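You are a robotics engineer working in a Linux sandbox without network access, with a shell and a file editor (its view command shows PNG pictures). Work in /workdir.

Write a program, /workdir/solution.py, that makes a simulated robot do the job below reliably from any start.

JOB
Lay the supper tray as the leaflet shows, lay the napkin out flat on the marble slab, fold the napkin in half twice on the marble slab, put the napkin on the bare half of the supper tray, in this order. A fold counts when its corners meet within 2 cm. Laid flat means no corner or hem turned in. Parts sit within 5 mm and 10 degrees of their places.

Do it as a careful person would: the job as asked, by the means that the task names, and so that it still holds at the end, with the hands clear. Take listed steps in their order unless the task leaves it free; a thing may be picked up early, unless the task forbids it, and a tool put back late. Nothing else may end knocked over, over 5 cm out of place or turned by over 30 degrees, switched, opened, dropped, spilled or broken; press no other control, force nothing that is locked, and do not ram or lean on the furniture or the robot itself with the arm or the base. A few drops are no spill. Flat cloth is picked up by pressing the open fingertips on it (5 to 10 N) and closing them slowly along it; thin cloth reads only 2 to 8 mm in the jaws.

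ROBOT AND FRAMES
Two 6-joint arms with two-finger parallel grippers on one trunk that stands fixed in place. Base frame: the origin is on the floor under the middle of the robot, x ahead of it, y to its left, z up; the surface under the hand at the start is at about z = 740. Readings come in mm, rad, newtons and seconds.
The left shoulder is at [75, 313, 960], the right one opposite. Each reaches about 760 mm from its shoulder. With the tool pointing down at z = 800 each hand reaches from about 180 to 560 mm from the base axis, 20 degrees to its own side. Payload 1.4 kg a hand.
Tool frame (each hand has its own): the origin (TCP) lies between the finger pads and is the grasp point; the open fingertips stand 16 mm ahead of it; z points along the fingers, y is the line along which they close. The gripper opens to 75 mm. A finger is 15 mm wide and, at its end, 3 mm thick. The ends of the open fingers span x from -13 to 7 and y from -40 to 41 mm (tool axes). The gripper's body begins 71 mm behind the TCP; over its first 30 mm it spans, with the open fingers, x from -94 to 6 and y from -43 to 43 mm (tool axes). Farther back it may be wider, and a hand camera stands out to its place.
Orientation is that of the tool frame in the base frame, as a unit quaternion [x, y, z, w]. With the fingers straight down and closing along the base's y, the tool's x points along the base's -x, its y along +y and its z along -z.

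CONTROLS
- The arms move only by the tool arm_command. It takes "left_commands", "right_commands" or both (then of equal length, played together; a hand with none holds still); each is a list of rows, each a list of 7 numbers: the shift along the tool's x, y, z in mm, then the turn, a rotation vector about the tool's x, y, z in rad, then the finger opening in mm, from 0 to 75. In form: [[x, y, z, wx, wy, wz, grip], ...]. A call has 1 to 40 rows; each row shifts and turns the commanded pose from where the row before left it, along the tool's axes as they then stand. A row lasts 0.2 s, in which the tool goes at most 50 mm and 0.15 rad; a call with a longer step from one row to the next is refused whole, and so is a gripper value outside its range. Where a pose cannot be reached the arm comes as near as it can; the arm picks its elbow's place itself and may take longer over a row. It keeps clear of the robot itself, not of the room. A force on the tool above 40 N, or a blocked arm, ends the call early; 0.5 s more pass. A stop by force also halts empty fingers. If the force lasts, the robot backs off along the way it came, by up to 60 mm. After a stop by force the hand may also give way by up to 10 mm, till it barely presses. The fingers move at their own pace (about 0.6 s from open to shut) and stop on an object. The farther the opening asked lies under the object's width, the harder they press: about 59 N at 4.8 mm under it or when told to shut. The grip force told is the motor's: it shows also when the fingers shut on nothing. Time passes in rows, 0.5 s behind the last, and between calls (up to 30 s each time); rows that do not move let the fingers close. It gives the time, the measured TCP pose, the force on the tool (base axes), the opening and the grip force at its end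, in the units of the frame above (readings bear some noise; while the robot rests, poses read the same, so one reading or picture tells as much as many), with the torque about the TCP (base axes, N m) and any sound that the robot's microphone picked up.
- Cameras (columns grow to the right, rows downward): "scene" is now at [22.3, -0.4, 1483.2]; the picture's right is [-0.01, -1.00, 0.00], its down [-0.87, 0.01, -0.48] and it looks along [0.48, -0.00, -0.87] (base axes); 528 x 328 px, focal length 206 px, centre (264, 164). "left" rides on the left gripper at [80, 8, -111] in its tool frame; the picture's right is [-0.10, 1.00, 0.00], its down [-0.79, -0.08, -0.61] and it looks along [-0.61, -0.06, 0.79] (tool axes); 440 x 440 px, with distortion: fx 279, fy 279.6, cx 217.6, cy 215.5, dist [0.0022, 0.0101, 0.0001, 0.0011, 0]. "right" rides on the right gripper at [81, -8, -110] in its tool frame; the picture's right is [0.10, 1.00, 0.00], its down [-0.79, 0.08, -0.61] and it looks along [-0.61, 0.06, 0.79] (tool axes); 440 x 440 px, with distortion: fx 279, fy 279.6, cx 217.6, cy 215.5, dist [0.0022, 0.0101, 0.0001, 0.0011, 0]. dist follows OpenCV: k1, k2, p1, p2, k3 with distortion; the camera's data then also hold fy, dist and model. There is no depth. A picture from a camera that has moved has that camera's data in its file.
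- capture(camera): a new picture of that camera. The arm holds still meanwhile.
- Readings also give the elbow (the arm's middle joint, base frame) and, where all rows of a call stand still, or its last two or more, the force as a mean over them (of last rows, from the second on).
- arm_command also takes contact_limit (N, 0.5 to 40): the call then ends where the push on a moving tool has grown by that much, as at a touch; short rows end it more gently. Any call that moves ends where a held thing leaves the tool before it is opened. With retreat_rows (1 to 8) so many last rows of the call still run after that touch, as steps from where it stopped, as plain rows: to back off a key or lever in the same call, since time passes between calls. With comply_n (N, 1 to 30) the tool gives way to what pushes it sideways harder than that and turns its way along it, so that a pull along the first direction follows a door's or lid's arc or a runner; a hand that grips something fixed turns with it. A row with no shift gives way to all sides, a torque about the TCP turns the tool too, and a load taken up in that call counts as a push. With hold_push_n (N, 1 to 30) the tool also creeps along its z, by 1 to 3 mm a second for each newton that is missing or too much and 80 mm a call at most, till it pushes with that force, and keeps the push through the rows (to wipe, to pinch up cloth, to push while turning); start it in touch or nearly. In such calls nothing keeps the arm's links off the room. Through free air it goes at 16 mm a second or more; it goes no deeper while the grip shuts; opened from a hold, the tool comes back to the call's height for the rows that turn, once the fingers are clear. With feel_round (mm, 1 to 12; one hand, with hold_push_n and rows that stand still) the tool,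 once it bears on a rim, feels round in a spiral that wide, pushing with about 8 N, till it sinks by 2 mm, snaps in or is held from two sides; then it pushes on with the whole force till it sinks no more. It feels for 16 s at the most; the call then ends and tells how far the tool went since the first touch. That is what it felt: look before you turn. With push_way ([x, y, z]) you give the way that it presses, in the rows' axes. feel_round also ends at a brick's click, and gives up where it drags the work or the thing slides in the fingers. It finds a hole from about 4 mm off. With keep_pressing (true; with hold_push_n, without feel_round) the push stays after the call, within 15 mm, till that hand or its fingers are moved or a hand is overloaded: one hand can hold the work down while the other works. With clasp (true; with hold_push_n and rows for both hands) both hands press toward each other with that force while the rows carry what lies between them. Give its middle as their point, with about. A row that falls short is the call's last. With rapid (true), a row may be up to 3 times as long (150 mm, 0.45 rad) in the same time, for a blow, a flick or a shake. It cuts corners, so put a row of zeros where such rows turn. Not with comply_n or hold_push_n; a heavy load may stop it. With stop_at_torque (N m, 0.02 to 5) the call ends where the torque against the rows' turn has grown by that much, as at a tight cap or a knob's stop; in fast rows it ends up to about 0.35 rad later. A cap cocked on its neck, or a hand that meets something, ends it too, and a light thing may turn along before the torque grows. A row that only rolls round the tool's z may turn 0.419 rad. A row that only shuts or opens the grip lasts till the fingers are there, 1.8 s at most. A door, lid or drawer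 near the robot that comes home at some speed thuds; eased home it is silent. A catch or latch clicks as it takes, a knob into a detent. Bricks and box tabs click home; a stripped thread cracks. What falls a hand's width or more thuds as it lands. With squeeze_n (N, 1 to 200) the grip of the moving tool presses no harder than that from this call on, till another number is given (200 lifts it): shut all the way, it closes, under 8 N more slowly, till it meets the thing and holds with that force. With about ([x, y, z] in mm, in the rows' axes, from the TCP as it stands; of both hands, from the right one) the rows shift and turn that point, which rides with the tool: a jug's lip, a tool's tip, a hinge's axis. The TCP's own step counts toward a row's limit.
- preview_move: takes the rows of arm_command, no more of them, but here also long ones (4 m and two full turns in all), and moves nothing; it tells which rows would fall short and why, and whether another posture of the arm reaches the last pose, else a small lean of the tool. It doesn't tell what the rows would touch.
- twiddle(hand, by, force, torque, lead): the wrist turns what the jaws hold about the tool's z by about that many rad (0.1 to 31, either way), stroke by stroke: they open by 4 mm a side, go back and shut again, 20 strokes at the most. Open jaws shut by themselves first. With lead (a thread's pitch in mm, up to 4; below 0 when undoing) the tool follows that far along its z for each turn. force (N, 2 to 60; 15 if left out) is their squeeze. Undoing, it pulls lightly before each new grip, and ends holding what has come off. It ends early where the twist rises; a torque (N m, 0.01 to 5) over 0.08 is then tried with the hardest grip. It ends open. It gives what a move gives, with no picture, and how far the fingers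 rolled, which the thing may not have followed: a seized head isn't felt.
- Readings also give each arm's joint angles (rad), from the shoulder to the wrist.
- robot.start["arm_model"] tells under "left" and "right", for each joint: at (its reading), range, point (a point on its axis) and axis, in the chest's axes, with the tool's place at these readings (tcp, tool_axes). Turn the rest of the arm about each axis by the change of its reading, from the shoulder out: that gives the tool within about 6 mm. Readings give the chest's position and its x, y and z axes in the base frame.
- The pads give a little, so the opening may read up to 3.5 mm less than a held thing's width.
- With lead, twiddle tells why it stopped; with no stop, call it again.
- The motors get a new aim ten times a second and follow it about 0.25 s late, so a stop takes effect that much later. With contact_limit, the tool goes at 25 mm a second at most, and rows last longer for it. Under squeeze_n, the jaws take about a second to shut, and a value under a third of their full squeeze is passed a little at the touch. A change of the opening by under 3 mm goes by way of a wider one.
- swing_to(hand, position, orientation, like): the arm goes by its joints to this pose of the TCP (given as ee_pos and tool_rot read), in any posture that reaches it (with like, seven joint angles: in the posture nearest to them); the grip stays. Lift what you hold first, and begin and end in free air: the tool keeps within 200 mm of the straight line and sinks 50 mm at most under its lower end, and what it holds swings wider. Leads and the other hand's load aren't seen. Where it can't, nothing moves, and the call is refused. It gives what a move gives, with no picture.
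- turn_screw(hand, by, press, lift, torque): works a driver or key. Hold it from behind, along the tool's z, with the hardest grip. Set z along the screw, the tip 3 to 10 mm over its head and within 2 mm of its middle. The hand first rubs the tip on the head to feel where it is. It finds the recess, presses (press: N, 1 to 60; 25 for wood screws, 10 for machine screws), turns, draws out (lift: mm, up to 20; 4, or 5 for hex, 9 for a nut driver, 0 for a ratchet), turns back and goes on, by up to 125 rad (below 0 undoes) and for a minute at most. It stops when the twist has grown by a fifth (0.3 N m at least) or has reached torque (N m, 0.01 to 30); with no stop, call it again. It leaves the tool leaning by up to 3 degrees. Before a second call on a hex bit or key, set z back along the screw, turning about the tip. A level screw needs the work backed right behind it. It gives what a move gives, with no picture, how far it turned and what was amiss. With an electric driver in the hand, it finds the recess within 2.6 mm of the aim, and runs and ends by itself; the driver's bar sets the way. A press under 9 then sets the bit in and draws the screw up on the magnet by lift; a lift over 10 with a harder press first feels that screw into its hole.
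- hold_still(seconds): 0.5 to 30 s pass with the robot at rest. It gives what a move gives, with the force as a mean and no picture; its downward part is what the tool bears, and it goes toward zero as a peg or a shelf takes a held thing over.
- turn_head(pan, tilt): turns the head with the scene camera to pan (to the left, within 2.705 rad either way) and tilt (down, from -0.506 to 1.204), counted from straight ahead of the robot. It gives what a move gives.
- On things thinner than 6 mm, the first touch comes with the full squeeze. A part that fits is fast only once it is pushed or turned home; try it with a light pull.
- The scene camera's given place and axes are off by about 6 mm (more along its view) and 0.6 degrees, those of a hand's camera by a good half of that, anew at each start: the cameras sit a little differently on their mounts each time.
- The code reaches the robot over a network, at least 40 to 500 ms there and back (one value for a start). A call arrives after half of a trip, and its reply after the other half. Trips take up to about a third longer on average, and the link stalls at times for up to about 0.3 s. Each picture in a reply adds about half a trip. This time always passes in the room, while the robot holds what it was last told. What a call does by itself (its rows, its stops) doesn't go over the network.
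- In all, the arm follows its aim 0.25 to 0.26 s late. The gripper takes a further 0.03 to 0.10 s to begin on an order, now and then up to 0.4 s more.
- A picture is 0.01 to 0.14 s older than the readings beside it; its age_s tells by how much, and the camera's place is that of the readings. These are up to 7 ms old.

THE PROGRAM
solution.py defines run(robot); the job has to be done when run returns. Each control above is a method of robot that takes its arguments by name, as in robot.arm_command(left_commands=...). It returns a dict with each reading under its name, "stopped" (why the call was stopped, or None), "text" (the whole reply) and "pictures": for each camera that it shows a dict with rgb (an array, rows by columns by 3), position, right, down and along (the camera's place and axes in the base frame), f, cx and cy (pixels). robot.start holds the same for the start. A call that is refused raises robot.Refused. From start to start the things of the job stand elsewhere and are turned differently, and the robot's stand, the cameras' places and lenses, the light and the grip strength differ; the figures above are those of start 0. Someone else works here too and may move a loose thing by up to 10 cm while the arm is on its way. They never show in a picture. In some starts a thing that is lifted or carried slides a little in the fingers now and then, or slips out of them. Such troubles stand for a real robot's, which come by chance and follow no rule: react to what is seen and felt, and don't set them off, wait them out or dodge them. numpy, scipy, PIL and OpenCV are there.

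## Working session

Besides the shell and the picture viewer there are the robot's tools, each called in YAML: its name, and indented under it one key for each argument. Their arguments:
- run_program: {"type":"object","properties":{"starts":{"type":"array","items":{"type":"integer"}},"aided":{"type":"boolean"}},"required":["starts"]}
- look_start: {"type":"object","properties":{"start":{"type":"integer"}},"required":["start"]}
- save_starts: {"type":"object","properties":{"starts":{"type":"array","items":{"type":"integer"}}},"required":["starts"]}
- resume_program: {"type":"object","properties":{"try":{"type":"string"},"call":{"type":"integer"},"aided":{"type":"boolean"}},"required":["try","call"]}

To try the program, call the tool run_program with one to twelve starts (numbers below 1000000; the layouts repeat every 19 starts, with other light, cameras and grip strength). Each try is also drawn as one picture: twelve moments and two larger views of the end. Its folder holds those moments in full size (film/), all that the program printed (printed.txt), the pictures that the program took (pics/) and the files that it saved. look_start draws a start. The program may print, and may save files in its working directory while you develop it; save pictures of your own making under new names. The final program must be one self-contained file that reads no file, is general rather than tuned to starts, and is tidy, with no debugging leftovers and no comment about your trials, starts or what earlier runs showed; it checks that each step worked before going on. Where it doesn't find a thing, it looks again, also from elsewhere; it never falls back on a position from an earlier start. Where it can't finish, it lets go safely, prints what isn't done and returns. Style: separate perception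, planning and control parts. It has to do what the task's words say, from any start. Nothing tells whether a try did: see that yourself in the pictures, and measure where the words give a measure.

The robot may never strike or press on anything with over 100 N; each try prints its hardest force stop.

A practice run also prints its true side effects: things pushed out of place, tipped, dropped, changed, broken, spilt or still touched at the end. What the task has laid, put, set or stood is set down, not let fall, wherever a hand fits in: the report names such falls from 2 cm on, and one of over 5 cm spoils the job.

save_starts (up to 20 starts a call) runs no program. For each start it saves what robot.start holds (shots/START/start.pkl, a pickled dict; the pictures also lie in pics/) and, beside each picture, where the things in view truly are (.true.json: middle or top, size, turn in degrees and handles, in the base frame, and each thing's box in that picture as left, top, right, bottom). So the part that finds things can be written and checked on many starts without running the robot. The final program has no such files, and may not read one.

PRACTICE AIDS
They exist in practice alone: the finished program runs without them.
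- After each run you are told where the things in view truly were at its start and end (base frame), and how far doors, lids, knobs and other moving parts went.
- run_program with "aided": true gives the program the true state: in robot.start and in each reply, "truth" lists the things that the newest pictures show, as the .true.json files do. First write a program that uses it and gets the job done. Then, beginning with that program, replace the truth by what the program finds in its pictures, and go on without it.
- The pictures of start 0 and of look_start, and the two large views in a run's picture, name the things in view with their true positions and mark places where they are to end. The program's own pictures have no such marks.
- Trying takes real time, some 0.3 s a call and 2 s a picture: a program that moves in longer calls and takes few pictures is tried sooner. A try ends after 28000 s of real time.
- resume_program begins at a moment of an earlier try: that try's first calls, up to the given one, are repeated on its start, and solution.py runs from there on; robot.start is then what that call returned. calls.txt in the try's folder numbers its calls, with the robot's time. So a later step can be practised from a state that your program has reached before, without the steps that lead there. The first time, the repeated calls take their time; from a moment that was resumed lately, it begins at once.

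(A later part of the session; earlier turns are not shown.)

```bash
cd /workdir/dev && cat p3_napkin.py p7_hands.py p5_clothplan.py
```

```text
# ======================================================================================
# Perception: the napkin
# ======================================================================================

NAPKIN_SIDE = 288.0
CHECKS, CHECK_PITCH = 12, 23.3      # whole dark checks along a side, and their spacing


class Napkin:
    """The napkin's outline from above, and its four outermost corners, anticlockwise from the near right one."""

    def __init__(self, views, middle, tray):
        grid = Grid(middle - 260, middle + 260)
        points = grid.points(middle[2] + 3)
        red, self.seen = mosaic(views, points, lambda view: view.redness)
        red = self.seen * (red - np.median(red[self.seen & (np.abs(red) < 0.12)]))
        cloth = np.uint8(red > np.where(tray.distance(points) < 14, 0.55, 0.1)) & cv2.dilate(np.uint8(red > 0.6), disc(22))
        cloth = cv2.morphologyEx(cv2.erode(cloth, disc(1)), cv2.MORPH_CLOSE, disc(12))
        outlines = cv2.findContours(cloth, cv2.RETR_EXTERNAL, cv2.CHAIN_APPROX_NONE)[0]
        outline = max(outlines, key=cv2.contourArea, default=None)
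        if outline is None or cv2.contourArea(outline) < 5000:
            raise Trouble("the napkin is not in view")
        self.grid, self.area, self.pattern = grid, cv2.contourArea(outline), blur(cloth_shade(red), 1.5)
        self.outline = at_height(grid.place(outline[:, 0]), TABLE_Z)
        self.hull = at_height(grid.place(cv2.convexHull(outline)[:, 0]), TABLE_Z)
        self.corners = widest_four(self.hull)
        self.middle = self.corners.mean(0)
        self.weave = Weave(grid, red, self.frame())

    def box(self):
        return Box((self.hull.min(0) + self.hull.max(0)) / 2, np.ptp(self.hull, axis=0) / 2 + [-10, -10, 55])

    def edge(self, start, end, low, high):
        """A point and the direction of the outline between low and high mm along the way from start to end."""
        ahead = unit(end - start)
        inward = np.cross(UP, ahead) * np.sign(np.cross(ahead, self.middle - start)[2])
        along, across = (self.outline - start) @ ahead, (self.outline - start) @ inward
        stops = np.linspace(low, high, 24)
        depth = np.array([across[np.abs(along - stop) < 4].min(initial=99) for stop in stops])
        slope = np.median((depth[12:] - depth[:12]) / (stops[12] - stops[0]))
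        return start + np.median(depth - slope * stops) * inward, unit(ahead + slope * inward)

    def frame(self):
        """Where the corners would be if the four sides ran straight on."""
        sides = zip(self.corners, np.roll(self.corners, -1, 0))
        lines = [self.edge(a, b, 0.08 * norm(b - a), 0.92 * norm(b - a)) for a, b in sides]
        return np.array([crossing(*lines[k - 1], *lines[k]) for k in range(4)])

    def hem_point(self, corner, toward, distance):
        """The point of the edge at that distance from a corner, and the way inward there."""
        if self.weave.is_whole():
            return self.weave.hem_point(corner, toward, distance)
        start, end, other = self.corners[[corner, toward, (2 * corner - toward) % 4]]
        point, ahead = self.edge(start, end, max(distance - 25, 4), distance + 35)
        meeting = crossing(point, ahead, *self.edge(start, other, 4, 40))
        inward = np.cross(UP, ahead) * np.sign(np.cross(end - start, self.middle - start)[2])
        return point + (distance + np.clip((meeting - point) @ ahead, -6, 6)) * ahead, inward

    def dents(self):
        """How far the outline stays from each corner of the weave, and from each of its hems."""
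        rim = np.array([[self.weave.place(at) for at in row] for row in np.linspace(self.weave.corners, np.roll(self.weave.corners, -1, 0), 13)])
        gaps = norm(rim[:, :, None] - self.outline).min(-1)
        return gaps[0], gaps[2:-2].max(0)

    def sides(self):
        frame = self.frame()
        return norm(np.roll(frame, -1, 0) - frame)

    def is_spread(self):
        return self.weave.is_whole() and self.dents()[1].max() < 14 and self.sides()[0] > 275

    def evenness(self, corner, *distances):
        """How plainly the checks show on the way in from a corner: about 0.45 where the cloth is smooth."""
        frame = self.frame()
        ways = unit(frame[[(corner + 1) % 4, corner - 1]] - frame[corner])
        patch = Grid([-24, -24], [24, 24]).points(0).reshape(-1, 3)
        shades = sample(self.pattern, self.grid.pixel(frame[corner] + np.outer(distances, unit(ways.sum(0)))[:, None] + patch))
        shades = unit(shades - shades.mean(1, keepdims=True)) / len(patch) ** 0.5
        return np.abs(shades @ np.exp(2j * np.pi * patch @ self.weave.ways.T / CHECK_PITCH ** 2)).min()

    def is_folded(self, times):
        wanted = np.tile([NAPKIN_SIDE / 2, NAPKIN_SIDE / times], 2) + 2
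        return np.abs(self.sides() - wanted).max() < 20 and min(self.evenness(corner, 65, 85) for corner in (times, 2)) > 0.2

    def still_lies(self, view, corner):
        """Whether the view shows cloth where that corner lay."""
        patch = self.frame()[corner] + 30 * unit(self.middle - self.frame()[corner])
        red, seen = mosaic([view], Grid(patch - 20, patch + 20, 2).points(), lambda view: view.redness)
        return seen.mean() > 0.3 and (red[seen] > 0.5).mean() > 0.1

    def motion(self, view, ahead, spin, shift):
        """Renews the turn and shift that the cloth ahead of a hand has made, by its checks and its edge."""
        points = self.grid.points(TABLE_Z + 3)[::4, ::4].reshape(-1, 3)
        hull = np.float32(self.hull[:, :2])
        points = points[[cv2.pointPolygonTest(hull, tuple(point[:2]), True) > -32 for point in points]]
        now = points @ spin.T + shift
        red, seen = mosaic([view], now, lambda view: view.redness)
        seen &= ((now - view.tool[0] - view.tool[1] @ TIPS) @ ahead > 12) & (norm(now - view.place) < 1.9 * (view.place[2] - TABLE_Z))
        if seen.sum() < 60:
            return spin, shift
        plain = np.median(view.redness[(view.clear > 0) & (np.abs(view.redness) < 0.12)])
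        some = np.flatnonzero(seen)[np.linspace(0, seen.sum() - 1, 600).astype(int)]
        places, values = points[some], cloth_shade(red[some] - plain)
        pivot, best = places.mean(0), np.zeros(3)

        def misfit(tried):
            before = (places - pivot - at_height(tried, 0)[:, None]) @ about(UP, tried[:, 2]) + pivot
            unlikely = 0.02 * ((tried / np.r_[14 + 18 * np.abs(ahead[:2]), 0.1]) ** 2).sum(1)
            return np.abs(sample(self.pattern, self.grid.pixel(before)) - values).mean(1) + unlikely

        for steps, count in (([3, 3, 0.03], 11), ([0.6, 0.6, 0.007], 4)):
            tried = best + np.array(combinations(*[np.arange(-n, n + 1) for n in (count, count, 4)])).T * steps
            best = tried[np.concatenate([misfit(part) for part in np.array_split(tried, 16)]).argmin()]
        more = about(UP, best[2])
        return spin @ more, shift + spin @ (pivot + at_height(best, 0) - more @ pivot)


class Weave:
    """The whole dark checks of the top layer, numbered away from the robot and to the left."""

    def __init__(self, grid, red, frame):
        soft = blur(np.minimum(red, 0.7), 3)
        points = at_height(grid.place(np.argwhere((soft == cv2.dilate(soft, disc(7))) & (soft > 0.42))[:, ::-1]), TABLE_Z)
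        if not len(points):
            raise Trouble("the napkin's checks are not in view")
        ways = self.ways = CHECK_PITCH * unit([frame[1] + frame[2] - frame[0] - frame[3], frame[2] + frame[3] - frame[0] - frame[1]])
        reached = [norm(points - frame.mean(0)).argmin()]
        numbers = [np.zeros(2)]
        for check, number in zip(reached, numbers):
            for step in np.vstack([np.eye(2), -np.eye(2)]):
                misses = norm(points - points[check] - step @ ways)
                if misses.min() < 6 and misses.argmin() not in reached:
                    reached.append(misses.argmin())
                    numbers.append(number + step)
        self.points, self.numbers = points[reached], np.array(numbers)
        self.numbers -= [max(range(1 - CHECKS, 1), key=lambda first: ((line >= first) & (line < first + CHECKS)).sum())
                         for line in self.numbers.T]
        self.count = ((self.numbers >= 0) & (self.numbers < CHECKS)).all(1).sum()
        (near, far), (right, left) = [self.hems(grid, soft, axis) for axis in (0, 1)]
        self.corners = np.array([[near, right], [far, right], [far, left], [near, left]])

    def hems(self, grid, soft, axis):
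        """The numbers of two opposite hems: one lies half a pitch out, the other runs through a further row of checks."""
        low, high = [sample(soft, grid.pixel([self.place(np.roll([row, along], axis)) for along in range(CHECKS)])).mean()
                     for row in (-0.85, CHECKS - 0.15)]
        return (-0.95, CHECKS - 0.5) if low > high else (-0.5, CHECKS - 0.05)

    def is_whole(self):
        return self.count > CHECKS * (CHECKS - 1) + 4

    def place(self, number):
        """Where the cloth at these numbers would lie if it ran on flat from the inner checks nearby."""
        offsets = self.numbers - number
        far = norm(offsets) + 9 * ((self.numbers < 1) | (self.numbers > CHECKS - 2)).any(1)
        weights = np.exp(-(far - far.min()) ** 2 / 8)[:, None]
        return np.linalg.lstsq(np.c_[offsets, 1 + 0 * far] * weights, self.points * weights, rcond=None)[0][2]

    def hem_point(self, corner, toward, distance):
        along = unit(self.corners[toward] - self.corners[corner])
        point, further = [self.place(self.corners[corner] + along * (distance / CHECK_PITCH + more)) for more in (0, 3)]
        return point, np.cross(UP, unit(further - point)) * (1 if toward == (corner + 1) % 4 else -1)


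def agreeing(motions, points, across):
    """Motions seen at several points; one that is a whole check off to the side is brought in line with the smaller."""
    drifts = np.array([(spin @ point + shift - point) @ across for point, (spin, shift) in zip(points, motions)])
    least = drifts[np.abs(drifts).argmin()]
    return [(spin, shift + (abs(drift - least) > 11) * (least - drift) * across) for drift, (spin, shift) in zip(drifts, motions)]


def cloth_shade(redness):
    """0 on the marble, 0.4 on the napkin's pink stripes and 1 on its dark checks."""
    return np.interp(redness, [0.03, 0.14, 0.7], [0, 0.4, 1])


def crossing(first, first_way, second, second_way):
    sine = np.cross(first_way, second_way)[2]
    return first + first_way * np.cross(second - first, second_way)[2] / (sine if abs(sine) > 0.05 else np.inf)


def widest_four(hull):
    """The four points of a convex outline that span the largest area."""
    height = np.cross((hull[None] - hull[:, None])[:, :, None], (hull[None] - hull[:, None])[:, None])[..., 2]
    a, c = np.unravel_index((height.max(2) - height.min(2)).argmax(), height.shape[:2])
    corners = hull[[a, height[a, c].argmin(), c, height[a, c].argmax()]]
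    return np.roll(corners, -corners.sum(1).argmin(), 0)


# ======================================================================================
# Control: both arms among the things on the table
# ======================================================================================

class Hands:
    """Both arms; they keep clear of each other and of the solids."""

    LOW_THINGS = Box([400, 0, TABLE_Z], [900, 1500, 40])    # a hand that travels stays above this

    def __init__(self, robot):
        self.robot = robot
        self.both = self.left, self.right = [Arm(robot, "left"), Arm(robot, "right")]
        self.solids = []

    def other(self, arm):
        return self.right if arm is self.left else self.left

    def obstacles(self, arms):
        return [*self.solids, *[arm_solid(a.model, a.q, a.opening) for a in self.both if a not in arms]]

    def room(self, arm, opening, alone=False):
        solids = [self.LOW_THINGS, *self.obstacles(self.both if alone else [arm])]
        return lambda q: arm_clearance(arm.model, q, opening, solids, arm.load)

    def travel(self, arm, q, grip=None, step=40, make_way=True):
        """Goes to motor angles through free air; the other arm makes way if it must."""
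        opening = max(arm.opening, grip or 0)
        for _ in range(3):
            try:
                path = free_path(arm.model, arm.aim, q, self.room(arm, opening), step)
            except Trouble:
                if not make_way:
                    raise
                self.park(self.other(arm))
                path = free_path(arm.model, arm.aim, q, self.room(arm, opening), step)
            if arm.follow(path, grip):
                return arm.learn()
            if arm.stopped:
                break
        raise Trouble("an arm was stopped on its way")

    def polar(self, arm, bearing, radius, z, roll=0, tilt=0):
        """Motor angles for a pose given from the arm's own base, in degrees."""
        bearing, roll, tilt = np.radians([bearing, roll, tilt])
        q, _ = arm.model.solve(at_height(arm.model.kin.base + radius * way(bearing), z), tool_axes(bearing + roll, tilt))
        return np.clip(q, arm.model.kin.low, arm.model.kin.high)

    def park(self, arm):
        q = self.polar(arm, 45 if arm is self.left else -20, 280, 975)
        if np.abs(q - arm.aim).max() > 0.02:
            self.travel(arm, q, make_way=False)

    def look_at(self, arm, points, distance, grip=None, most=3):
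        """Pictures that together show the points."""
        unseen, views = np.ones(len(points), bool), []
        opening = arm.opening if grip is None else grip
        example = View(self.robot.start["pictures"][arm.side], arm.model, arm.q, opening)
        while unseen.any() and len(views) < most:
            q, sees = plan_view(example, arm.aim, points, unseen, distance, self.room(arm, opening, alone=True))
            if not len(q) or not sees[0, unseen].any():
                break
            self.travel(arm, q[0], grip)
            views.append(arm.look())
            unseen &= ~sees[0]
        if not views:
            raise Trouble("a place can't be looked at")
        return views

    def nearer_first(self, point):
        return sorted(self.both, key=lambda arm: norm((point - arm.model.kin.base)[:2]))

    def look_over(self, low, high):
        """Pictures of the table within these bounds, each part by the nearer arm."""
        points, views = Grid(low, high, 50).points().reshape(-1, 3), []
        for arm, side in zip(self.both, (points[:, 1] >= 0, points[:, 1] < 0)):
            if side.any():
                self.park(self.other(arm))
                views += self.look_at(arm, points[side], 380, 0, 7)
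        return views

    def look_closely(self, point, screens):
        """Two pictures of a point from different sides."""
        views = []
        for arm in self.nearer_first(point):
            self.park(self.other(arm))
            while len(views) < 2:
                q = plan_close_view(arm.model, arm.aim, point, views, screens, self.room(arm, 75))
                if not len(q):
                    break
                self.travel(arm, q[0], 75)
                views.append(arm.look())
            if views:
                return views
        raise Trouble("a place can't be looked at")

    @staticmethod
    def move_straight(arm, pose, step):
        if not arm.follow(straight_path(arm.model, arm.aim, [pose], step)):
            raise Trouble("a hand was stopped")

    def shift(self, arms, offset, step):
        if not drive({arm: arm.line(offset, step) for arm in arms}):
            raise Trouble("a hand was stopped")

    def carry(self, arms, stations, step, grips=None):
        """Takes the fingertips through stations: a point and wanted axes for each hand."""
        paths = plan_carry([a.model for a in arms], [a.aim for a in arms], stations, self.obstacles(arms), step)
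        if not drive(dict(zip(arms, paths)), grips):
            raise Trouble("the napkin slipped, or a hand was stopped")

    def glide(self, arms, offsets, step, grips=None):
        self.carry(arms, [[(arm.tips() + offset, arm.axes()) for arm in arms] for offset in offsets], step, grips)

    def plan_touches(self, arms, wishes, track, weight=3.0):
        return plan_touches([arm.model for arm in arms], wishes, track, self.obstacles(self.both), weight)

    def rub(self, arms, plan, force):
        """Presses the fingertips down and takes them along a planned track."""
        stops, openings = plan
        grips = np.linspace(openings[0], openings[-1], int((np.ptp(openings) or 40) / 4.5) + 3)
        self.travel(arms[0], stops[0][0], grips[0])
        if len(arms) == 2:
            try:
                self.travel(arms[1], stops[1][0], grips[0], make_way=False)
            except Trouble:
                self.travel(arms[1], stops[1][0], grips[0])
                self.travel(arms[0], stops[0][0], grips[0], make_way=False)
        if not drive({arm: np.linspace(q[0], q[1], 4)[1:] for arm, q in zip(arms, stops)}):
            raise Trouble("a hand was stopped")
        commands = {}
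        for arm, q in zip(arms, stops):
            arm.settle(1.5, 2)
            down = arm.leading(np.linspace(q[1], q[2], 4)[1:])[:-2]
            along = arm.pressing(resample(q[2:], np.abs(openings - openings[0]) + np.arange(len(openings)) / 99, len(grips)), force)
            commands[arm] = down + [(down[-1] + along[0]) / 2] + along[:1] * 2 + along + along[-1:] * 3 + [q[-1]]
        drive(commands, np.r_[[grips[0]] * 6, grips], lead=False)

    def pinch(self, arms, plan, force=8.0):
        """Gives where the fingertips hold the cloth, and their axes."""
        self.rub(arms, plan, force)
        self.shift(arms, 12 * UP, 6)
        if not all(arm.holds() for arm in arms):
            raise Trouble("the fingers closed on nothing")
        return at_height([arm.tips() for arm in arms], TABLE_Z), [arm.axes() for arm in arms]

    def let_go(self, arms, ahead, height=9.0, length=40.0, pull=0.0):
        """Pulls on, opens and sweeps the held hem forward with the hind finger, so that it falls flat."""
        held = [(at_height(arm.tips(), TABLE_Z + height + 13 * abs(arm.axes()[2, 1])), arm.axes()) for arm in arms]
        for distances, grips in (([15], [0] * int(pull / 4) + [7, 14, 20, 26]), ([26, length], 26)):
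            for arm in arms:
                arm.settle(2.5, 2)
            self.carry(arms, [[(point + (pull + d) * ahead, axes) for point, axes in held] for d in distances], 4, grips)
        self.glide(arms, [25 * UP, 60 * UP - 25 * ahead], 12)

    def let_slip(self, arms, ahead):
        """Opens while the hind finger stays where it is, and rises so that the held hem is tipped forward."""
        plog('landed', tp(arms), round(arms[0].axes()[2, 1], 2))  #D
        lean = abs(arms[0].axes()[2, 1])
        self.glide(arms, [18 * ahead + 15 * lean * UP], 3, [6, 12, 18, 24, 30])
        plog('opened')  #D
        clear = 20 * lean ** 3 * ahead
        self.glide(arms, [clear + 4 * ahead + 14 * (1 - lean ** 3) * UP, clear + 16 * ahead + 30 * UP, clear + 55 * UP], 8)
        plog('risen')  #D

    def smooth(self, arms, wishes, track=STROKE):
        """One fingertip pins the cloth while the other strokes away from it and lays over what stands up."""
        self.rub(arms, self.plan_touches(arms, [(*wish, None) for wish in wishes], track, 6), 5)
        self.glide(arms, [20 * UP, 55 * UP - 20 * wishes[0][1]], 12)


# ======================================================================================
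# Planning: hands on the cloth
# ======================================================================================

PINCH_OPENING = 40.0


def pinch_track(opening=PINCH_OPENING, slide=13.0, dip=0.5):
    """A track has rows of: the hand's way ahead, its rise, the lean that lowers the hind finger, and the opening."""
    return np.array([[0, 0, dip / opening, opening], [slide, 0, dip / opening, 0]])


STROKE = np.array([[0, 0, 0.05, 0], [9, 0, 0.05, 10], [45, 0, 0.05, 70]])
SCOOP = np.array([[0, 0, 0.03, 0], [11, 0, 0.03, 17], [21, 6, 0.3, 38], [31, 6, 0.22, 55], [41, 1, 0.04, 73]])


def touch_options(model, point, ahead, later, track, solids, weight):
    """Costs and motor angles (hovering, just above, along the track) of the ways to touch at a point, best first.

    The fingers are to move along ahead. later is a place where they must be able to move along another heading,
    that heading, and the cost of having to lean otherwise there."""
    pleat = heading(ahead) + np.pi / 2
    yaw, tilt = combinations(pleat + np.radians(np.arange(-180, 180, 7.5)), np.radians(np.arange(-20, 50, 5.0)))
    stops = np.vstack([track[0], track[0], track, track[-1]])
    stops[[0, 1, -1], 1] += 14
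    axes = about(way(pleat + wrap(yaw - pleat, np.pi))[:, None], -stops[:, 2]) @ tool_axes(yaw, tilt)[:, None]
    places = point + stops[:, :2] @ [ahead, UP] - axes @ TIPS
    places[:, 0] -= 52 * axes[:, 0, :, 2]
    q, good = model.solve(places, axes)
    cost = np.abs(tilt) + tilt ** 2 + 0.15 * q[:, 1, 5] ** 2 + weight * np.abs(wrap(yaw - pleat, np.pi))
    if later is not None:
        place, later_yaw = later[0], yaw + later[1] - heading(ahead)
        then, reached = model.solve(place - tool_axes(later_yaw, tilt) @ TIPS, tool_axes(later_yaw, tilt))
        roll = wrap(later_yaw - model.kin.bearing(place))
        cost = cost + 4 * np.maximum(np.abs(roll) - 1.85, 0) + later[2] * ~(reached & (then[:, 2] > 0.75))
    q, cost = q[good.all(1), :-1], cost[good.all(1)]
    room = np.min([arm_clearance(model, q[:, k], opening, solids) for k, opening in enumerate(stops[:-1, 3])], 0)
    order = np.argsort(np.where(room > 3, cost, np.inf))[:(room > 3).sum()]
    return cost[order], q[order]


def best_together(models, options):
    """The cheapest of each arm's options such that the arms stay well apart; None if there is none."""
    if not all(len(cost) for cost, _ in options):
        return None
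    if len(models) == 1:
        return [options[0][1][0]]
    coarse = np.r_[0, 1, 28:30, 30:39:2, 39:42, 44:55]
    (first, radii), (second, _) = [model.balls(q[:150], PINCH_OPENING, False) for model, (_, q) in zip(models, options)]
    first, second, radii = first[..., coarse, :], second[..., coarse, :], radii[coarse]
    costs = options[0][0][:150, None] + options[1][0][:150]
    order, best, choice = np.argsort(costs, axis=None), np.inf, None
    for start in range(0, len(order), 300):
        a, b = np.unravel_index(order[start:start + 300], costs.shape)
        if costs[a[0], b[0]] >= best:
            break
        spare = gap_between(first[a], radii, second[b], radii).min(1) - ARM_GAP
        total = costs[a, b] + np.where(spare > 6, np.maximum(30 - spare, 0) / 60, np.inf)
        if total.min() < best:
            best, choice = total.min(), [options[0][1][a[total.argmin()]], options[1][1][b[total.argmin()]]]
    return choice


def plan_touches(models, wishes, track, solids, weight=3.0):
    """Each arm's motor angles, and the openings, for wishes of a point, a way ahead and a later need."""
    found = best_together(models, [touch_options(model, *wish, track, solids, weight) for model, wish in zip(models, wishes)])
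    if not found:
        raise Trouble("the napkin can't be reached there")
    return found, track[:, 3]


def plan_carry(models, starts, stations, solids, step):
    """Paths that take the fingertips through stations (a point and wanted axes for each hand), leaning as needed."""
    twist, lean, aside = combinations(np.radians([-90, -60, -40, -25, -12, 0, 12, 25, 40, 60, 90]),
                                      np.radians(np.arange(-36, 79, 6)), np.radians([-30, -15, 0, 15, 30]))
    paths = [[q] for q in starts]
    for station in stations:
        options = []
        for model, path, (point, wanted) in zip(models, paths, station):
            place, before = model.pose(path[-1])
            bearing = model.kin.bearing(point)
            axes = about(way(bearing), aside) @ about(way(bearing - np.pi / 2), lean) @ about(UP, twist) @ wanted
            spin = turn_vector(before.T @ axes)
            share = np.array([[1 / 3], [2 / 3], [1.0]])
            axes = before @ turn(spin[:, None] * share)
            tips = place + before @ TIPS
            q, good = model.solve(tips + (point - tips) * share - axes @ TIPS, axes)
            cost = 1.3 * np.abs(twist) + 0.6 * np.hypot(lean, aside) + 0.3 * norm(spin) + 2 * np.maximum(0.75 - q[:, -1, 2], 0)
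            q, cost = q[good.all(1)], cost[good.all(1)]
            cost = cost + np.where(arm_clearance(model, q, PINCH_OPENING, solids).min(1) > 4, 0, np.inf)
            order = np.argsort(cost)[:np.isfinite(cost).sum()]
            options.append((cost[order], q[order]))
        found = best_together(models, options)
        if not found:
            P("carry", np.round(station[0][0]), [len(c) for c, _ in options])  #D
            raise Trouble("the napkin can't be carried there")
        ends = [q[-1] for q in found]
        lines = [np.array([path[-1], *straight_path(model, path[-1], [model.pose(end)], step)])
                 for model, path, end in zip(models, paths, ends)]
        for path, line in zip(paths, lines):
            path += list(resample(line, np.arange(len(line)), max(map(len, lines)))[1:])
    return [path[1:] for path in paths]
```

```bash
cd /workdir/dev && cat p6_control.py p8_items.py devlog.py st.py
```

```text
# ======================================================================================
# Control: one arm
# ======================================================================================

class Arm:
    """Moves one arm along paths of motor angles, making up for the joints' friction."""

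    STIFFNESS = np.array([80.0, 80, 80, 12, 10, 10])    # N m per rad

    def __init__(self, robot, side):
        self.robot, self.side, self.model = robot, side, ArmModel(robot.start, side)
        self.wear = np.ones(6)      # this arm's friction as a share of the usual one
        self.q, self.lag, self.sense = self.model.kin.at, np.zeros(6), np.zeros(6)
        self.commanded, self.grip, self.load, self.weight = None, 75.0, None, 0.0
        self.read(robot.start)
        self.aim = self.q

    def read(self, reply, path=()):
        for q in [*path, np.array(reply[f"{self.side}_joint angles"])[JOINTS]]:
            self.lag, self.q = np.clip(self.lag + q - self.q, -ArmModel.BACKLASH, ArmModel.BACKLASH), q
        self.opening = reply[f"{self.side}_opening"]
        self.force = np.array(reply.get(f"{self.side}_mean force", reply[f"{self.side}_wrist_force"]))
        self.stopped = reply.get("stopped")

    def pose(self):
        return self.model.pose(self.q - self.lag)

    def tips(self):
        """Where the fingertips are meant to be."""
        place, axes = self.model.pose(self.aim)
        return place + axes @ TIPS

    def holds(self):
        return self.grip == 0 and self.opening > 0.95

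    def miss(self):
        return self.pose()[0] - self.model.pose(self.aim)[0]

    def axes(self):
        return self.model.pose(self.aim)[1]

    def line(self, offset, step):
        place, axes = self.model.pose(self.aim)
        return straight_path(self.model, self.aim, [(place + offset, axes)], step)

    def trailing(self, q):
        """How far each joint trails its command by friction, and how far it sags; both grow with the reach."""
        place, axes, points, joint_axes = self.model.kin.chain(q)
        links = np.diff([*points[1:4], place + axes @ [-35, 0, -110]], axis=0)
        levers = np.r_[1, links @ way(self.model.kin.bearing(points[3])) / 300]
        friction = [0.45, levers @ [0.78, 1.06, 0.46, 0.77], levers @ [0.44, 0, 0.76, 0.4], 1.24, 1.17, 0.98]
        sag = np.radians([0, levers @ [0.3, 0.2, -0.16, -0.42], 0.2, 0, 0, 0])
        sag += np.cross(joint_axes, (place - points) / 1000) @ (-self.weight * UP) / self.STIFFNESS
        return self.wear * np.radians(np.maximum(friction, 0.4)), sag

    def pressing(self, path, force):
        """Commands under which the fingertips slide along a path and press down with that force."""
        commands, moved = [], np.zeros(6)
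        for before, q in zip([path[0], *path], path):
            place, axes, points, joint_axes = self.model.chain(q)
            bend = np.cross(joint_axes, (place + axes @ TIPS - points) / 1000) @ (-force * UP) / self.STIFFNESS
            friction, moved = self.trailing(q)[0], np.clip(moved + (q - before) / 0.006, -2, 2)
            sense = np.clip(np.clip(2 * bend / friction, -1, 1) * [0, 1, 1, 1, 1, 0] + moved, -1, 1)
            commands.append(q + bend + 0.75 * sense * friction)
        return commands

    def look(self):
        picture = self.robot.capture(camera=self.side)["pictures"][self.side]
        return View(picture, self.model, self.q - self.lag, self.opening)

    def sync(self):
        """Sets the commanded pose, which is unknown at the start and after a stop, to the measured one."""
        kin = self.model.kin
        self.aim = np.clip(self.q, kin.low, kin.high)
        place, axes = self.commanded = kin.pose(self.aim)
        try:
            self.read(self.robot.swing_to(hand=self.side, position=place.tolist(),
                                          orientation=Rotation.from_matrix(axes).as_quat().tolist(),
                                          like=np.insert(self.aim, 2, 0.0).tolist()))
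            return True
        except self.robot.Refused:
            return False

    def rows(self, commands, grips):
        rows = []
        for q, grip in zip(commands, grips):
            (start, start_axes), (end, end_axes) = self.commanded, self.model.kin.pose(q)
            spin = turn_vector(start_axes.T @ end_axes)
            count = int(max(np.linalg.norm(end - start) / 49, np.linalg.norm(spin) / 0.147)) + 1
            for step in range(count):
                shift = (start_axes @ turn(spin * step / count)).T @ (end - start) / count
                rows.append([*shift.tolist(), *(spin / count).tolist(), float(grip)])
            self.commanded = end, end_axes
        return rows

    def leading(self, path):
        """Commands for a path: each joint's command leads by its friction, and rests at the end."""
        commands, self.sense = [], np.zeros(6)
        for before, q in zip([self.q - self.lag, *path], path):
            self.sense = np.clip(self.sense + (q - before) / 0.003, -1, 1)
            friction, sag = self.trailing(q)
            commands.append(q - sag + self.sense * (0.92 * friction + ArmModel.BACKLASH))
        return commands + [commands[-1], path[-1] - sag]

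    def learn(self):
        """After a move through free air: what the joints fell short by tells of their friction."""
        short = self.sense * (self.aim - self.q + self.lag) / self.trailing(self.q)[0] - 0.08 * np.abs(self.sense)
        self.wear = np.clip(self.wear + 0.06 * np.clip(short, -0.3, 0.3), 0.6, 1.5)

    def send(self, commands, grips=None, **options):
        return drive({self: commands}, grips, lead=False, **options)

    def set_grip(self, openings):
        """Moves the fingers through these openings while the arm stands still."""
        self.grip = float(openings[-1])
        self.read(self.robot.arm_command(**{f"{self.side}_commands": [[0.0] * 6 + [float(o)] for o in openings]}))
        if self.stopped:
            self.commanded, self.aim = None, self.q

    def follow(self, path, grips=None, **options):
        return drive({self: path}, grips, **options)

    def settle(self, tolerance=1.2, tries=4):
        """Nudges the joints until the hand is at its aim."""
        self.nudge(lambda q: self.aim if norm(self.miss()) > tolerance else None, tries)

    def steer(self, point, goal):
        """Nudges the wrist alone until a point, given in the tool's axes, is right above the goal."""
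        def wanted(q):
            place, axes, points, joint_axes = self.model.chain(q)
            place = place + axes @ point
            turns = np.linalg.solve(np.cross(joint_axes, place - points)[3:5, :2].T, (goal - place)[:2])
            return q + np.r_[0, 0, 0, np.clip(turns, -0.04, 0.04), 0] if norm((goal - place)[:2]) > 0.7 else None

        self.nudge(wanted, 5)
        self.aim = self.q - self.lag

    def nudge(self, wanted, tries):
        """Gives the joints short pushes toward wanted(q), harder ones where they stick, until that is None."""
        lead, (friction, sag), aim = np.full(6, 0.85), self.trailing(self.aim), self.aim
        for _ in range(tries):
            before, goal = self.q, wanted(self.q - self.lag)
            if goal is None:
                break
            miss = goal - self.q + self.lag
            side = np.sign(miss) * (np.abs(miss) > [0.0012, 0.0012, 0.0015, 0.0015, 0.002, 0.008])
            self.send([goal - sag + side * (lead * friction + ArmModel.BACKLASH)] * 2 + [goal - sag])
            self.aim, left = aim, (goal - self.q + self.lag) * side
            lead = np.clip(lead + np.where(np.abs(self.q - before) < 0.0012, 0.17 * np.abs(side), left / friction), 0.3, 2)


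def drive(paths, grips=None, lead=True, **options):
    """Plays equally long paths on one arm or both; tells whether they ran to their end."""
    rows, known = {}, {}
    for arm, path in paths.items():
        known[arm] = arm.commanded is not None or arm.sync()
        commands = np.clip(arm.leading(path) if lead else path, arm.model.kin.low, arm.model.kin.high)
        openings = np.atleast_1d(arm.grip if grips is None else grips)
        rows[arm] = arm.rows(commands, np.pad(openings, (0, len(commands) - len(openings)), "edge"))
        arm.grip, arm.aim = float(openings[-1]), path[-1]
    length = max(map(len, rows.values()))
    for arm in rows:
        rows[arm] += [[0.0] * 6 + [arm.grip]] * (length - len(rows[arm]))
    done = True
    for first in range(0, length, 40):
        reply = arm.robot.arm_command(**{f"{a.side}_commands": rows[a][first:first + 40] for a in rows}, **options)
        for arm, path in paths.items():
            arm.read(reply, path[:-1] if lead else ())
            if reply["stopped"] or f"{arm.side} hand out of reach" in reply["text"]:
                arm.aim, known[arm], done = arm.q, False, False
        if not done:
            break
    for arm in paths:
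        if not known[arm]:
            arm.commanded = None
    return done


# ======================================================================================
# The job: the tray
# ======================================================================================

class TrayWork:
    """Puts the items in their places on the tray."""

    SURE = 0.25     # an outline that fits this well is the thing

    def __init__(self, hands, table, views):
        self.hands, self.table, self.items = hands, table, make_items()
        self.tray, self.held = Tray(table.tray, self.items), None
        self.bounds = [130, table.tray.middle[1] - 250], [table.slab.middle[0] + 300, table.wall.middle[1] - 190]
        for item in self.items:
            pose, quality = item.search(views, *self.bounds)
            item.pose = pose if quality > 0.8 * self.SURE else None
        self.napkin = Napkin(views, table.slab.middle, self.tray.box()).box()
        self.note_solids()

    def others(self, item=None):
        return [other.solid() for other in self.items if other is not item and other.pose]

    def note_solids(self, but=None):
        self.hands.solids = [*self.others(but), *self.tray.solids(), *self.table.solids()]
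        if self.napkin and all(self.napkin.distance(solid.middle) > 5 for solid in self.others()):
            self.hands.solids.append(self.napkin)

    def level(self, point):
        """The height of what bears things at that point."""
        decks = [(self.table.board, 10.0), (self.tray.box(), TRAY_FLOOR)]
        return TABLE_Z + sum(height for box, height in decks if box.distance(at_height(point, TABLE_Z + 5)) < 0)

    def resting_places(self, item, origin):
        """Flat, free spots on which the item can be set down for a new grip."""
        slab, board = self.table.slab, self.table.board
        spots = [self.tray.point([-45, 20, 0]), board.middle + board.axes @ [40, 0, 0], origin,
                 *(slab.middle + [[-80, 130, 0], [60, 135, 0], [130, 0, 0], [60, -150, 0]]), self.tray.point([-80, 60, 0])]
        spots = [at_height(spot, self.level(spot)) for spot in spots]
        around = [solid for solid in (self.napkin, self.table.leaflet, *self.others(item), *self.tray.solids()[:6]) if solid]
        rim = (item.ends[1] if item.stands else 60) * way(np.arange(8) * np.pi / 4)
        return [spot for spot in spots if clearance(spot[None] + 20 * UP, norm(rim[0]), around) > 10
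                and all(self.level(point) == spot[2] for point in spot + rim)]

    def find_tray(self):
        hands = self.hands
        for _ in range(2):
            views = hands.look_closely(self.tray.point([105, 0, 16]), [])
            if self.tray.refit(views, self.others()):
                return self.note_solids()
            middle = self.tray.pose[0]
            views = hands.look_over(middle - 230, middle + 230)
            box, quality = find_plate(views, "tray", [170, 115, 11], middle - 130, middle + 130, TABLE_Z + 11, range(-30, 31, 5))
            self.tray = Tray(box, self.items) if quality > 0.15 else self.tray
        raise Trouble("the tray's rings are not in view")

    def find(self, item):
        """Looks closely where the item was; failing that around there, and then everywhere."""
        screens, was = self.others(item), item.pose[0] if item.pose else self.table.board.middle
        for reach in (0, 170, 2000):
            if reach:
                low, high = np.maximum(was[:2] - reach, self.bounds[0]), np.minimum(was[:2] + reach, self.bounds[1])
                pose, quality = item.search(self.hands.look_over(low, high), low, high, screens)
                item.pose = pose if quality > 0.6 * self.SURE else None
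            for _ in range(2 if item.pose else 0):
                self.note_solids()
                views = self.hands.look_closely(item.solid().middle, screens)
                pose, quality = item.search(views, item.pose[0] - 130, item.pose[0] + 130, screens)
                P("found", item.name, round(quality, 2), pose and ie(item, pose))  #D
                if quality < self.SURE:
                    break
                moved, levels = norm(pose[0] - item.pose[0]), self.level(pose[0]) + np.array([0] if item.stands else [0, 10])
                item.pose = item.settled(pose, views, levels, screens)
                if moved < 50:
                    return views
        raise Trouble(f"the {item.name} is not in view")

    def is_seated(self, item, views):
        if norm(item.pose[0] - self.tray.seat(item)[0]) > 25:
            return False
        for view in views:      # each picture is tied to the tray, so that the arm's play drops out
            known = self.tray.pose
            self.tray.refit([view], self.others())
            if view is not views[0]:
                view.shift(known[0] + known[1] @ item.seat - self.tray.point(item.seat))
                self.tray.pose = known
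        seat = self.tray.seat(item)
        item.pose = item.settled(item.pose, views, [seat[0][2] - item.resting(seat, 0)[0][2]], self.others(item))
        miss = item.pose[0] - seat[0]
        P("seated?", item.name, se(item, seat), item.pose[1][:, 2] * 57)  #D
        return norm(miss[:2]) < (4.5 if item.stands else 3.6) and miss[2] < 3.5 and item.pose[1][:, 2] @ seat[1][:, 2] > np.cos(0.08)

    def take(self, arm, item, opening, stops):
        hands = self.hands
        hands.travel(arm, stops[0], opening)
        pose, quality = item.fit_at_rest(item.pose, [arm.look()], self.others(item), 0.1)
        P("hover", round(quality, 2), ie(item, pose))  #D
        if quality < 0.5 * self.SURE or norm(pose[0] - item.pose[0]) > 8:
            raise Trouble(f"the {item.name} has been moved")
        place, axes = arm.model.pose(stops[-1])
        hands.move_straight(arm, (place + at_height(pose[0] - item.pose[0], 0), axes), 9)
        arm.settle(1.5, 3)
        arm.set_grip(np.r_[np.arange(opening - 4, 2 * item.radius - 4, -4), 0, 0])
        P("shut", arm.opening, arm.miss())  #D
        if not self.holds(arm, item):
            raise Trouble(f"the fingers missed the {item.name}")
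        self.held = between_fingers(compose(inverse(arm.pose()), pose))
        self.note_solids(but=item)
        arm.load = Balls(self.held[0] + np.outer(np.linspace(*item.ends, 6), self.held[1][:, 2]), max(item.radius, 12))
        arm.weight = item.weight
        hands.move_straight(arm, arm.model.pose(stops[0]), 10)
        self.see_held(arm, item)

    @staticmethod
    def holds(arm, item):
        return arm.holds() and -6 < arm.opening - 2 * item.radius < 4

    def see_held(self, arm, item, with_tray=False):
        """Renews the item's pose, for it may have slid, and gives that pose in the tool's axes."""
        if not self.holds(arm, item):
            raise Trouble(f"the {item.name} slipped")
        view = arm.look()
        item.pose, slid = item.fit_in_hand(self.held, view, self.others(item))
        held = compose(inverse(view.tool), item.pose)
        self.held = held if slid else self.held
        if with_tray and not self.tray.refit([view], self.others()) and arm.tips()[2] > TABLE_Z + HOVER:
            raise Trouble("the tray has been moved")
        P("seat" if with_tray else "held", "SLID" * slid, se(item, self.tray.seat(item)) + f" q {self.tray.quality:.2f}" if with_tray else ie(item, item.pose), held[0], held[1][0, 2] * 57.3 // 1)  #D
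        return held

    def bring(self, arm, held, target, height, step):
        """Moves the held item to that height above the target, and rights it as far as the arm can."""
        for share in (1, 0.5, 0):
            axes = turn(share * np.cross(arm.axes() @ held[1][:, 2], target[1][:, 2])) @ arm.axes()
            q, good = arm.model.solve(target[0] + np.outer([height, -3], UP) - axes @ held[0], axes, 0)
            if good.all() and arm_clearance(arm.model, q, arm.opening, self.hands.solids).min() > -2:
                break
        self.hands.move_straight(arm, arm.model.pose(q[0]), step)

    def set_down(self, arm, item, target):
        self.hands.travel(arm, plan_setting_down(arm.model, item, self.held, target, self.hands.solids)[0], step=28)
        self.bring(arm, self.see_held(arm, item), target, 14, 7)
        self.bring(arm, self.see_held(arm, item), target, -2, 3)
        item.pose = compose(arm.pose(), self.held)

    def seat(self, arm, item):
        """Lowers the item into its holder by sight; where it lands on the rim, it is lifted and tried again."""
        hands, tray = self.hands, self.tray
        hands.travel(arm, plan_setting_down(arm.model, item, self.held, tray.seat(item), hands.solids)[0], step=28)
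        held = self.see_held(arm, item, with_tray=True)
        self.bring(arm, held, tray.seat(item), 28, 7)
        held, drift, low_end = self.see_held(arm, item, with_tray=True), 0, item.ends[0] * item.stands
        for aside in ((0, 0), (0, 0), (2, 0), (-2, 0), (0, 2), (0, -2), (4, 0), (-4, 0)):
            self.bring(arm, held, tray.seat(item), 13, 4)
            held = self.see_held(arm, item, with_tray=True)
            foot, goal = held[0] + low_end * held[1][:, 2], tray.seat(item)[0] + arm.axes()[:, :2] @ aside * (1 if item.stands else 0.5)
            arm.steer(foot, goal - drift)
            hands.shift([arm], (tray.seat(item)[0][2] - 2 - compose(arm.pose(), held)[0][2]) * UP, 3)
            held = self.see_held(arm, item, with_tray=True)
            P("down", se(item, tray.seat(item)))  #D
            if item.pose[0][2] - tray.seat(item)[0][2] < 4:
                return
            drift = np.clip(drift + 0.5 * (item.pose[0] + low_end * item.pose[1][:, 2] - goal), -2, 2)
            hands.shift([arm], 16 * UP, 4)
        raise Trouble(f"the {item.name} doesn't go into its holder")

    def put_aside(self, arm, item, origin):
        """Sets a held item down wherever that can be done."""
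        if arm.tips()[2] < TABLE_Z + HOVER:
            self.hands.shift([arm], 50 * UP, 8)
        for spot in sorted(self.resting_places(item, origin[0]), key=lambda spot: norm(spot - arm.tips())):
            for axes in (compose(arm.pose(), self.held)[1], origin[1]):
                with suppress(Trouble):
                    return self.set_down(arm, item, item.resting((spot, axes), spot[2]))
        self.set_down(arm, item, origin)

    def release(self, arm):
        arm.load, arm.weight, self.held = None, 0.0, None
        arm.set_grip(np.minimum(arm.opening + np.array([4, 8, 12, 12]), 75))
        self.note_solids()
        if arm.tips()[2] < TABLE_Z + HOVER:
            closing = arm.axes()[:, 1]
            self.hands.shift([arm], HOVER * unit(UP - closing[2] * closing), 10)

    def move(self, item):
        """Takes the item to its seat, or to a place from which it can be taken there."""
        hands, origin, goal = self.hands, item.pose, self.tray.seat(item)
        self.note_solids(but=item)
        number, opening, stops, target = plan_transfer([arm.model for arm in hands.both], item, goal,
                                                       self.resting_places(item, origin[0]), hands.solids)
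        arm = hands.both[number]
        P("PLAN", item.name, arm.side, opening, target is goal, target[0], target[1][:, 2], arm.model.pose(stops[-1])[1][2])  #D
        self.note_solids()
        hands.park(hands.other(arm))
        try:
            self.take(arm, item, opening, stops)
            if target is goal:
                self.seat(arm, item)
            else:
                self.set_down(arm, item, target)
        except Trouble:
            if self.held and self.holds(arm, item):
                self.put_aside(arm, item, origin)
            elif self.held:
                item.pose = item.resting(compose(arm.pose(), self.held), TABLE_Z)
            raise
        finally:
            self.release(arm)

    def lay(self, item):
        reason = "it doesn't stay there"
        for _ in range(9):
            try:
                if self.is_seated(item, self.find(item)):
                    return
                self.move(item)
            except Trouble as trouble:
                P("TROUBLE", trouble, [a.stopped for a in self.hands.both])  #D
                reason = trouble
                self.find_tray()
        raise Trouble(f"the {item.name} is not in its place: {reason}")

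    def lay_all(self):
        self.find_tray()
        for item in self.items:
            self.lay(item)
        self.napkin = None
        self.note_solids()


# ---- development wrapper
import pickle as _pk, time as _tm, traceback as _tb
class _Logged:
    def __init__(s, robot):
        s._r = robot; s.log = []; s.Refused = robot.Refused
        s.start = robot.start; s._add('start', {}, robot.start); s.truth = robot.start.get('truth')
    def _add(s, name, kw, r):
        d = dict(r); d.pop('text', None) if not r.get('stopped') and 'out of reach' not in r.get('text','') else None
        d['pictures'] = {c: dict(p, rgb=cv2.imencode('.png', np.ascontiguousarray(p['rgb']))[1]) for c, p in r.get('pictures', {}).items()}
        s.log.append((name, kw, d))
        if r.get('truth'): s.truth = r['truth']
    def note(s, name, **kw):
        s.log.append(('note:' + name, kw, {}))
    def calls(s):
        return sum(1 for l in s.log if not l[0].startswith('note') and l[0] != 'start')
    def __getattr__(s, name):
        def call(**kw):
            r = getattr(s._r, name)(**kw); s._add(name, kw, r); return r
        return call
_run = run
def run(robot):
    np.set_printoptions(precision=1, suppress=True, linewidth=170)
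    w = _Logged(robot); t = _tm.time(); globals()['DEV'] = w
    try: _run(w)
    except Exception as e: print('CRASH', repr(e)[:100]); print(_tb.format_exc(), file=open('out.txt', 'a'))
    finally:
        _pk.dump(w.log, open('log.pkl', 'wb')); print('real time', round(_tm.time() - t), 'cpu', round(_tm.process_time()), 'MB', __import__('resource').getrusage(0).ru_maxrss // 1000)
import sys,re,glob,numpy as np;sys.path.insert(0,'/workdir/dev')
from rel import lines
f=lambda v:'('+','.join(str(int(x)) for x in v)+')'
R=[]
for d in glob.glob(f'runs/{sys.argv[1]}_*'):
    L=list(lines(d));v=([int(l.split()[-1]) for k,c,l,m in L if k=='variant']+[0])[0];o=f'v{v} {d[14:]}:';flat=False
    for k,c,l,m in L:
        if c is not None: C=c
        if k=='LOOK' and not flat: o+=' '+l.split()[-2]
        if k=='TROUBLE': o+=' !'+l.split('TROUBLE')[1].strip()[:28]
        if k=='pinch' and flat: o+=' p'+'/'.join(re.findall(r'\((.*?),',l))
        if k=='STAGE':
            s=l.split()[2]
            if s=='flat':
                flat=True;m_=C.mean(0);a=np.arctan2(*(C-m_)[:,1::-1].T)%(2*np.pi);I=np.argsort(a);o+=' z'+f(C[I,2])+'\n    '
                continue
            c=C[I]
            if s=='fold1': o+=f' F1 {f(c[1]-c[0])}{f(c[2]-c[3])}'
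            else: o+=f' {s} '+''.join(f(c[i,:2]-c[0,:2]) for i in(1,2,3))+f'={np.linalg.norm(c[:,None]-c,axis=2).max():.0f}'
    R.append((v,o))
for v,o in sorted(R): print(o)
```

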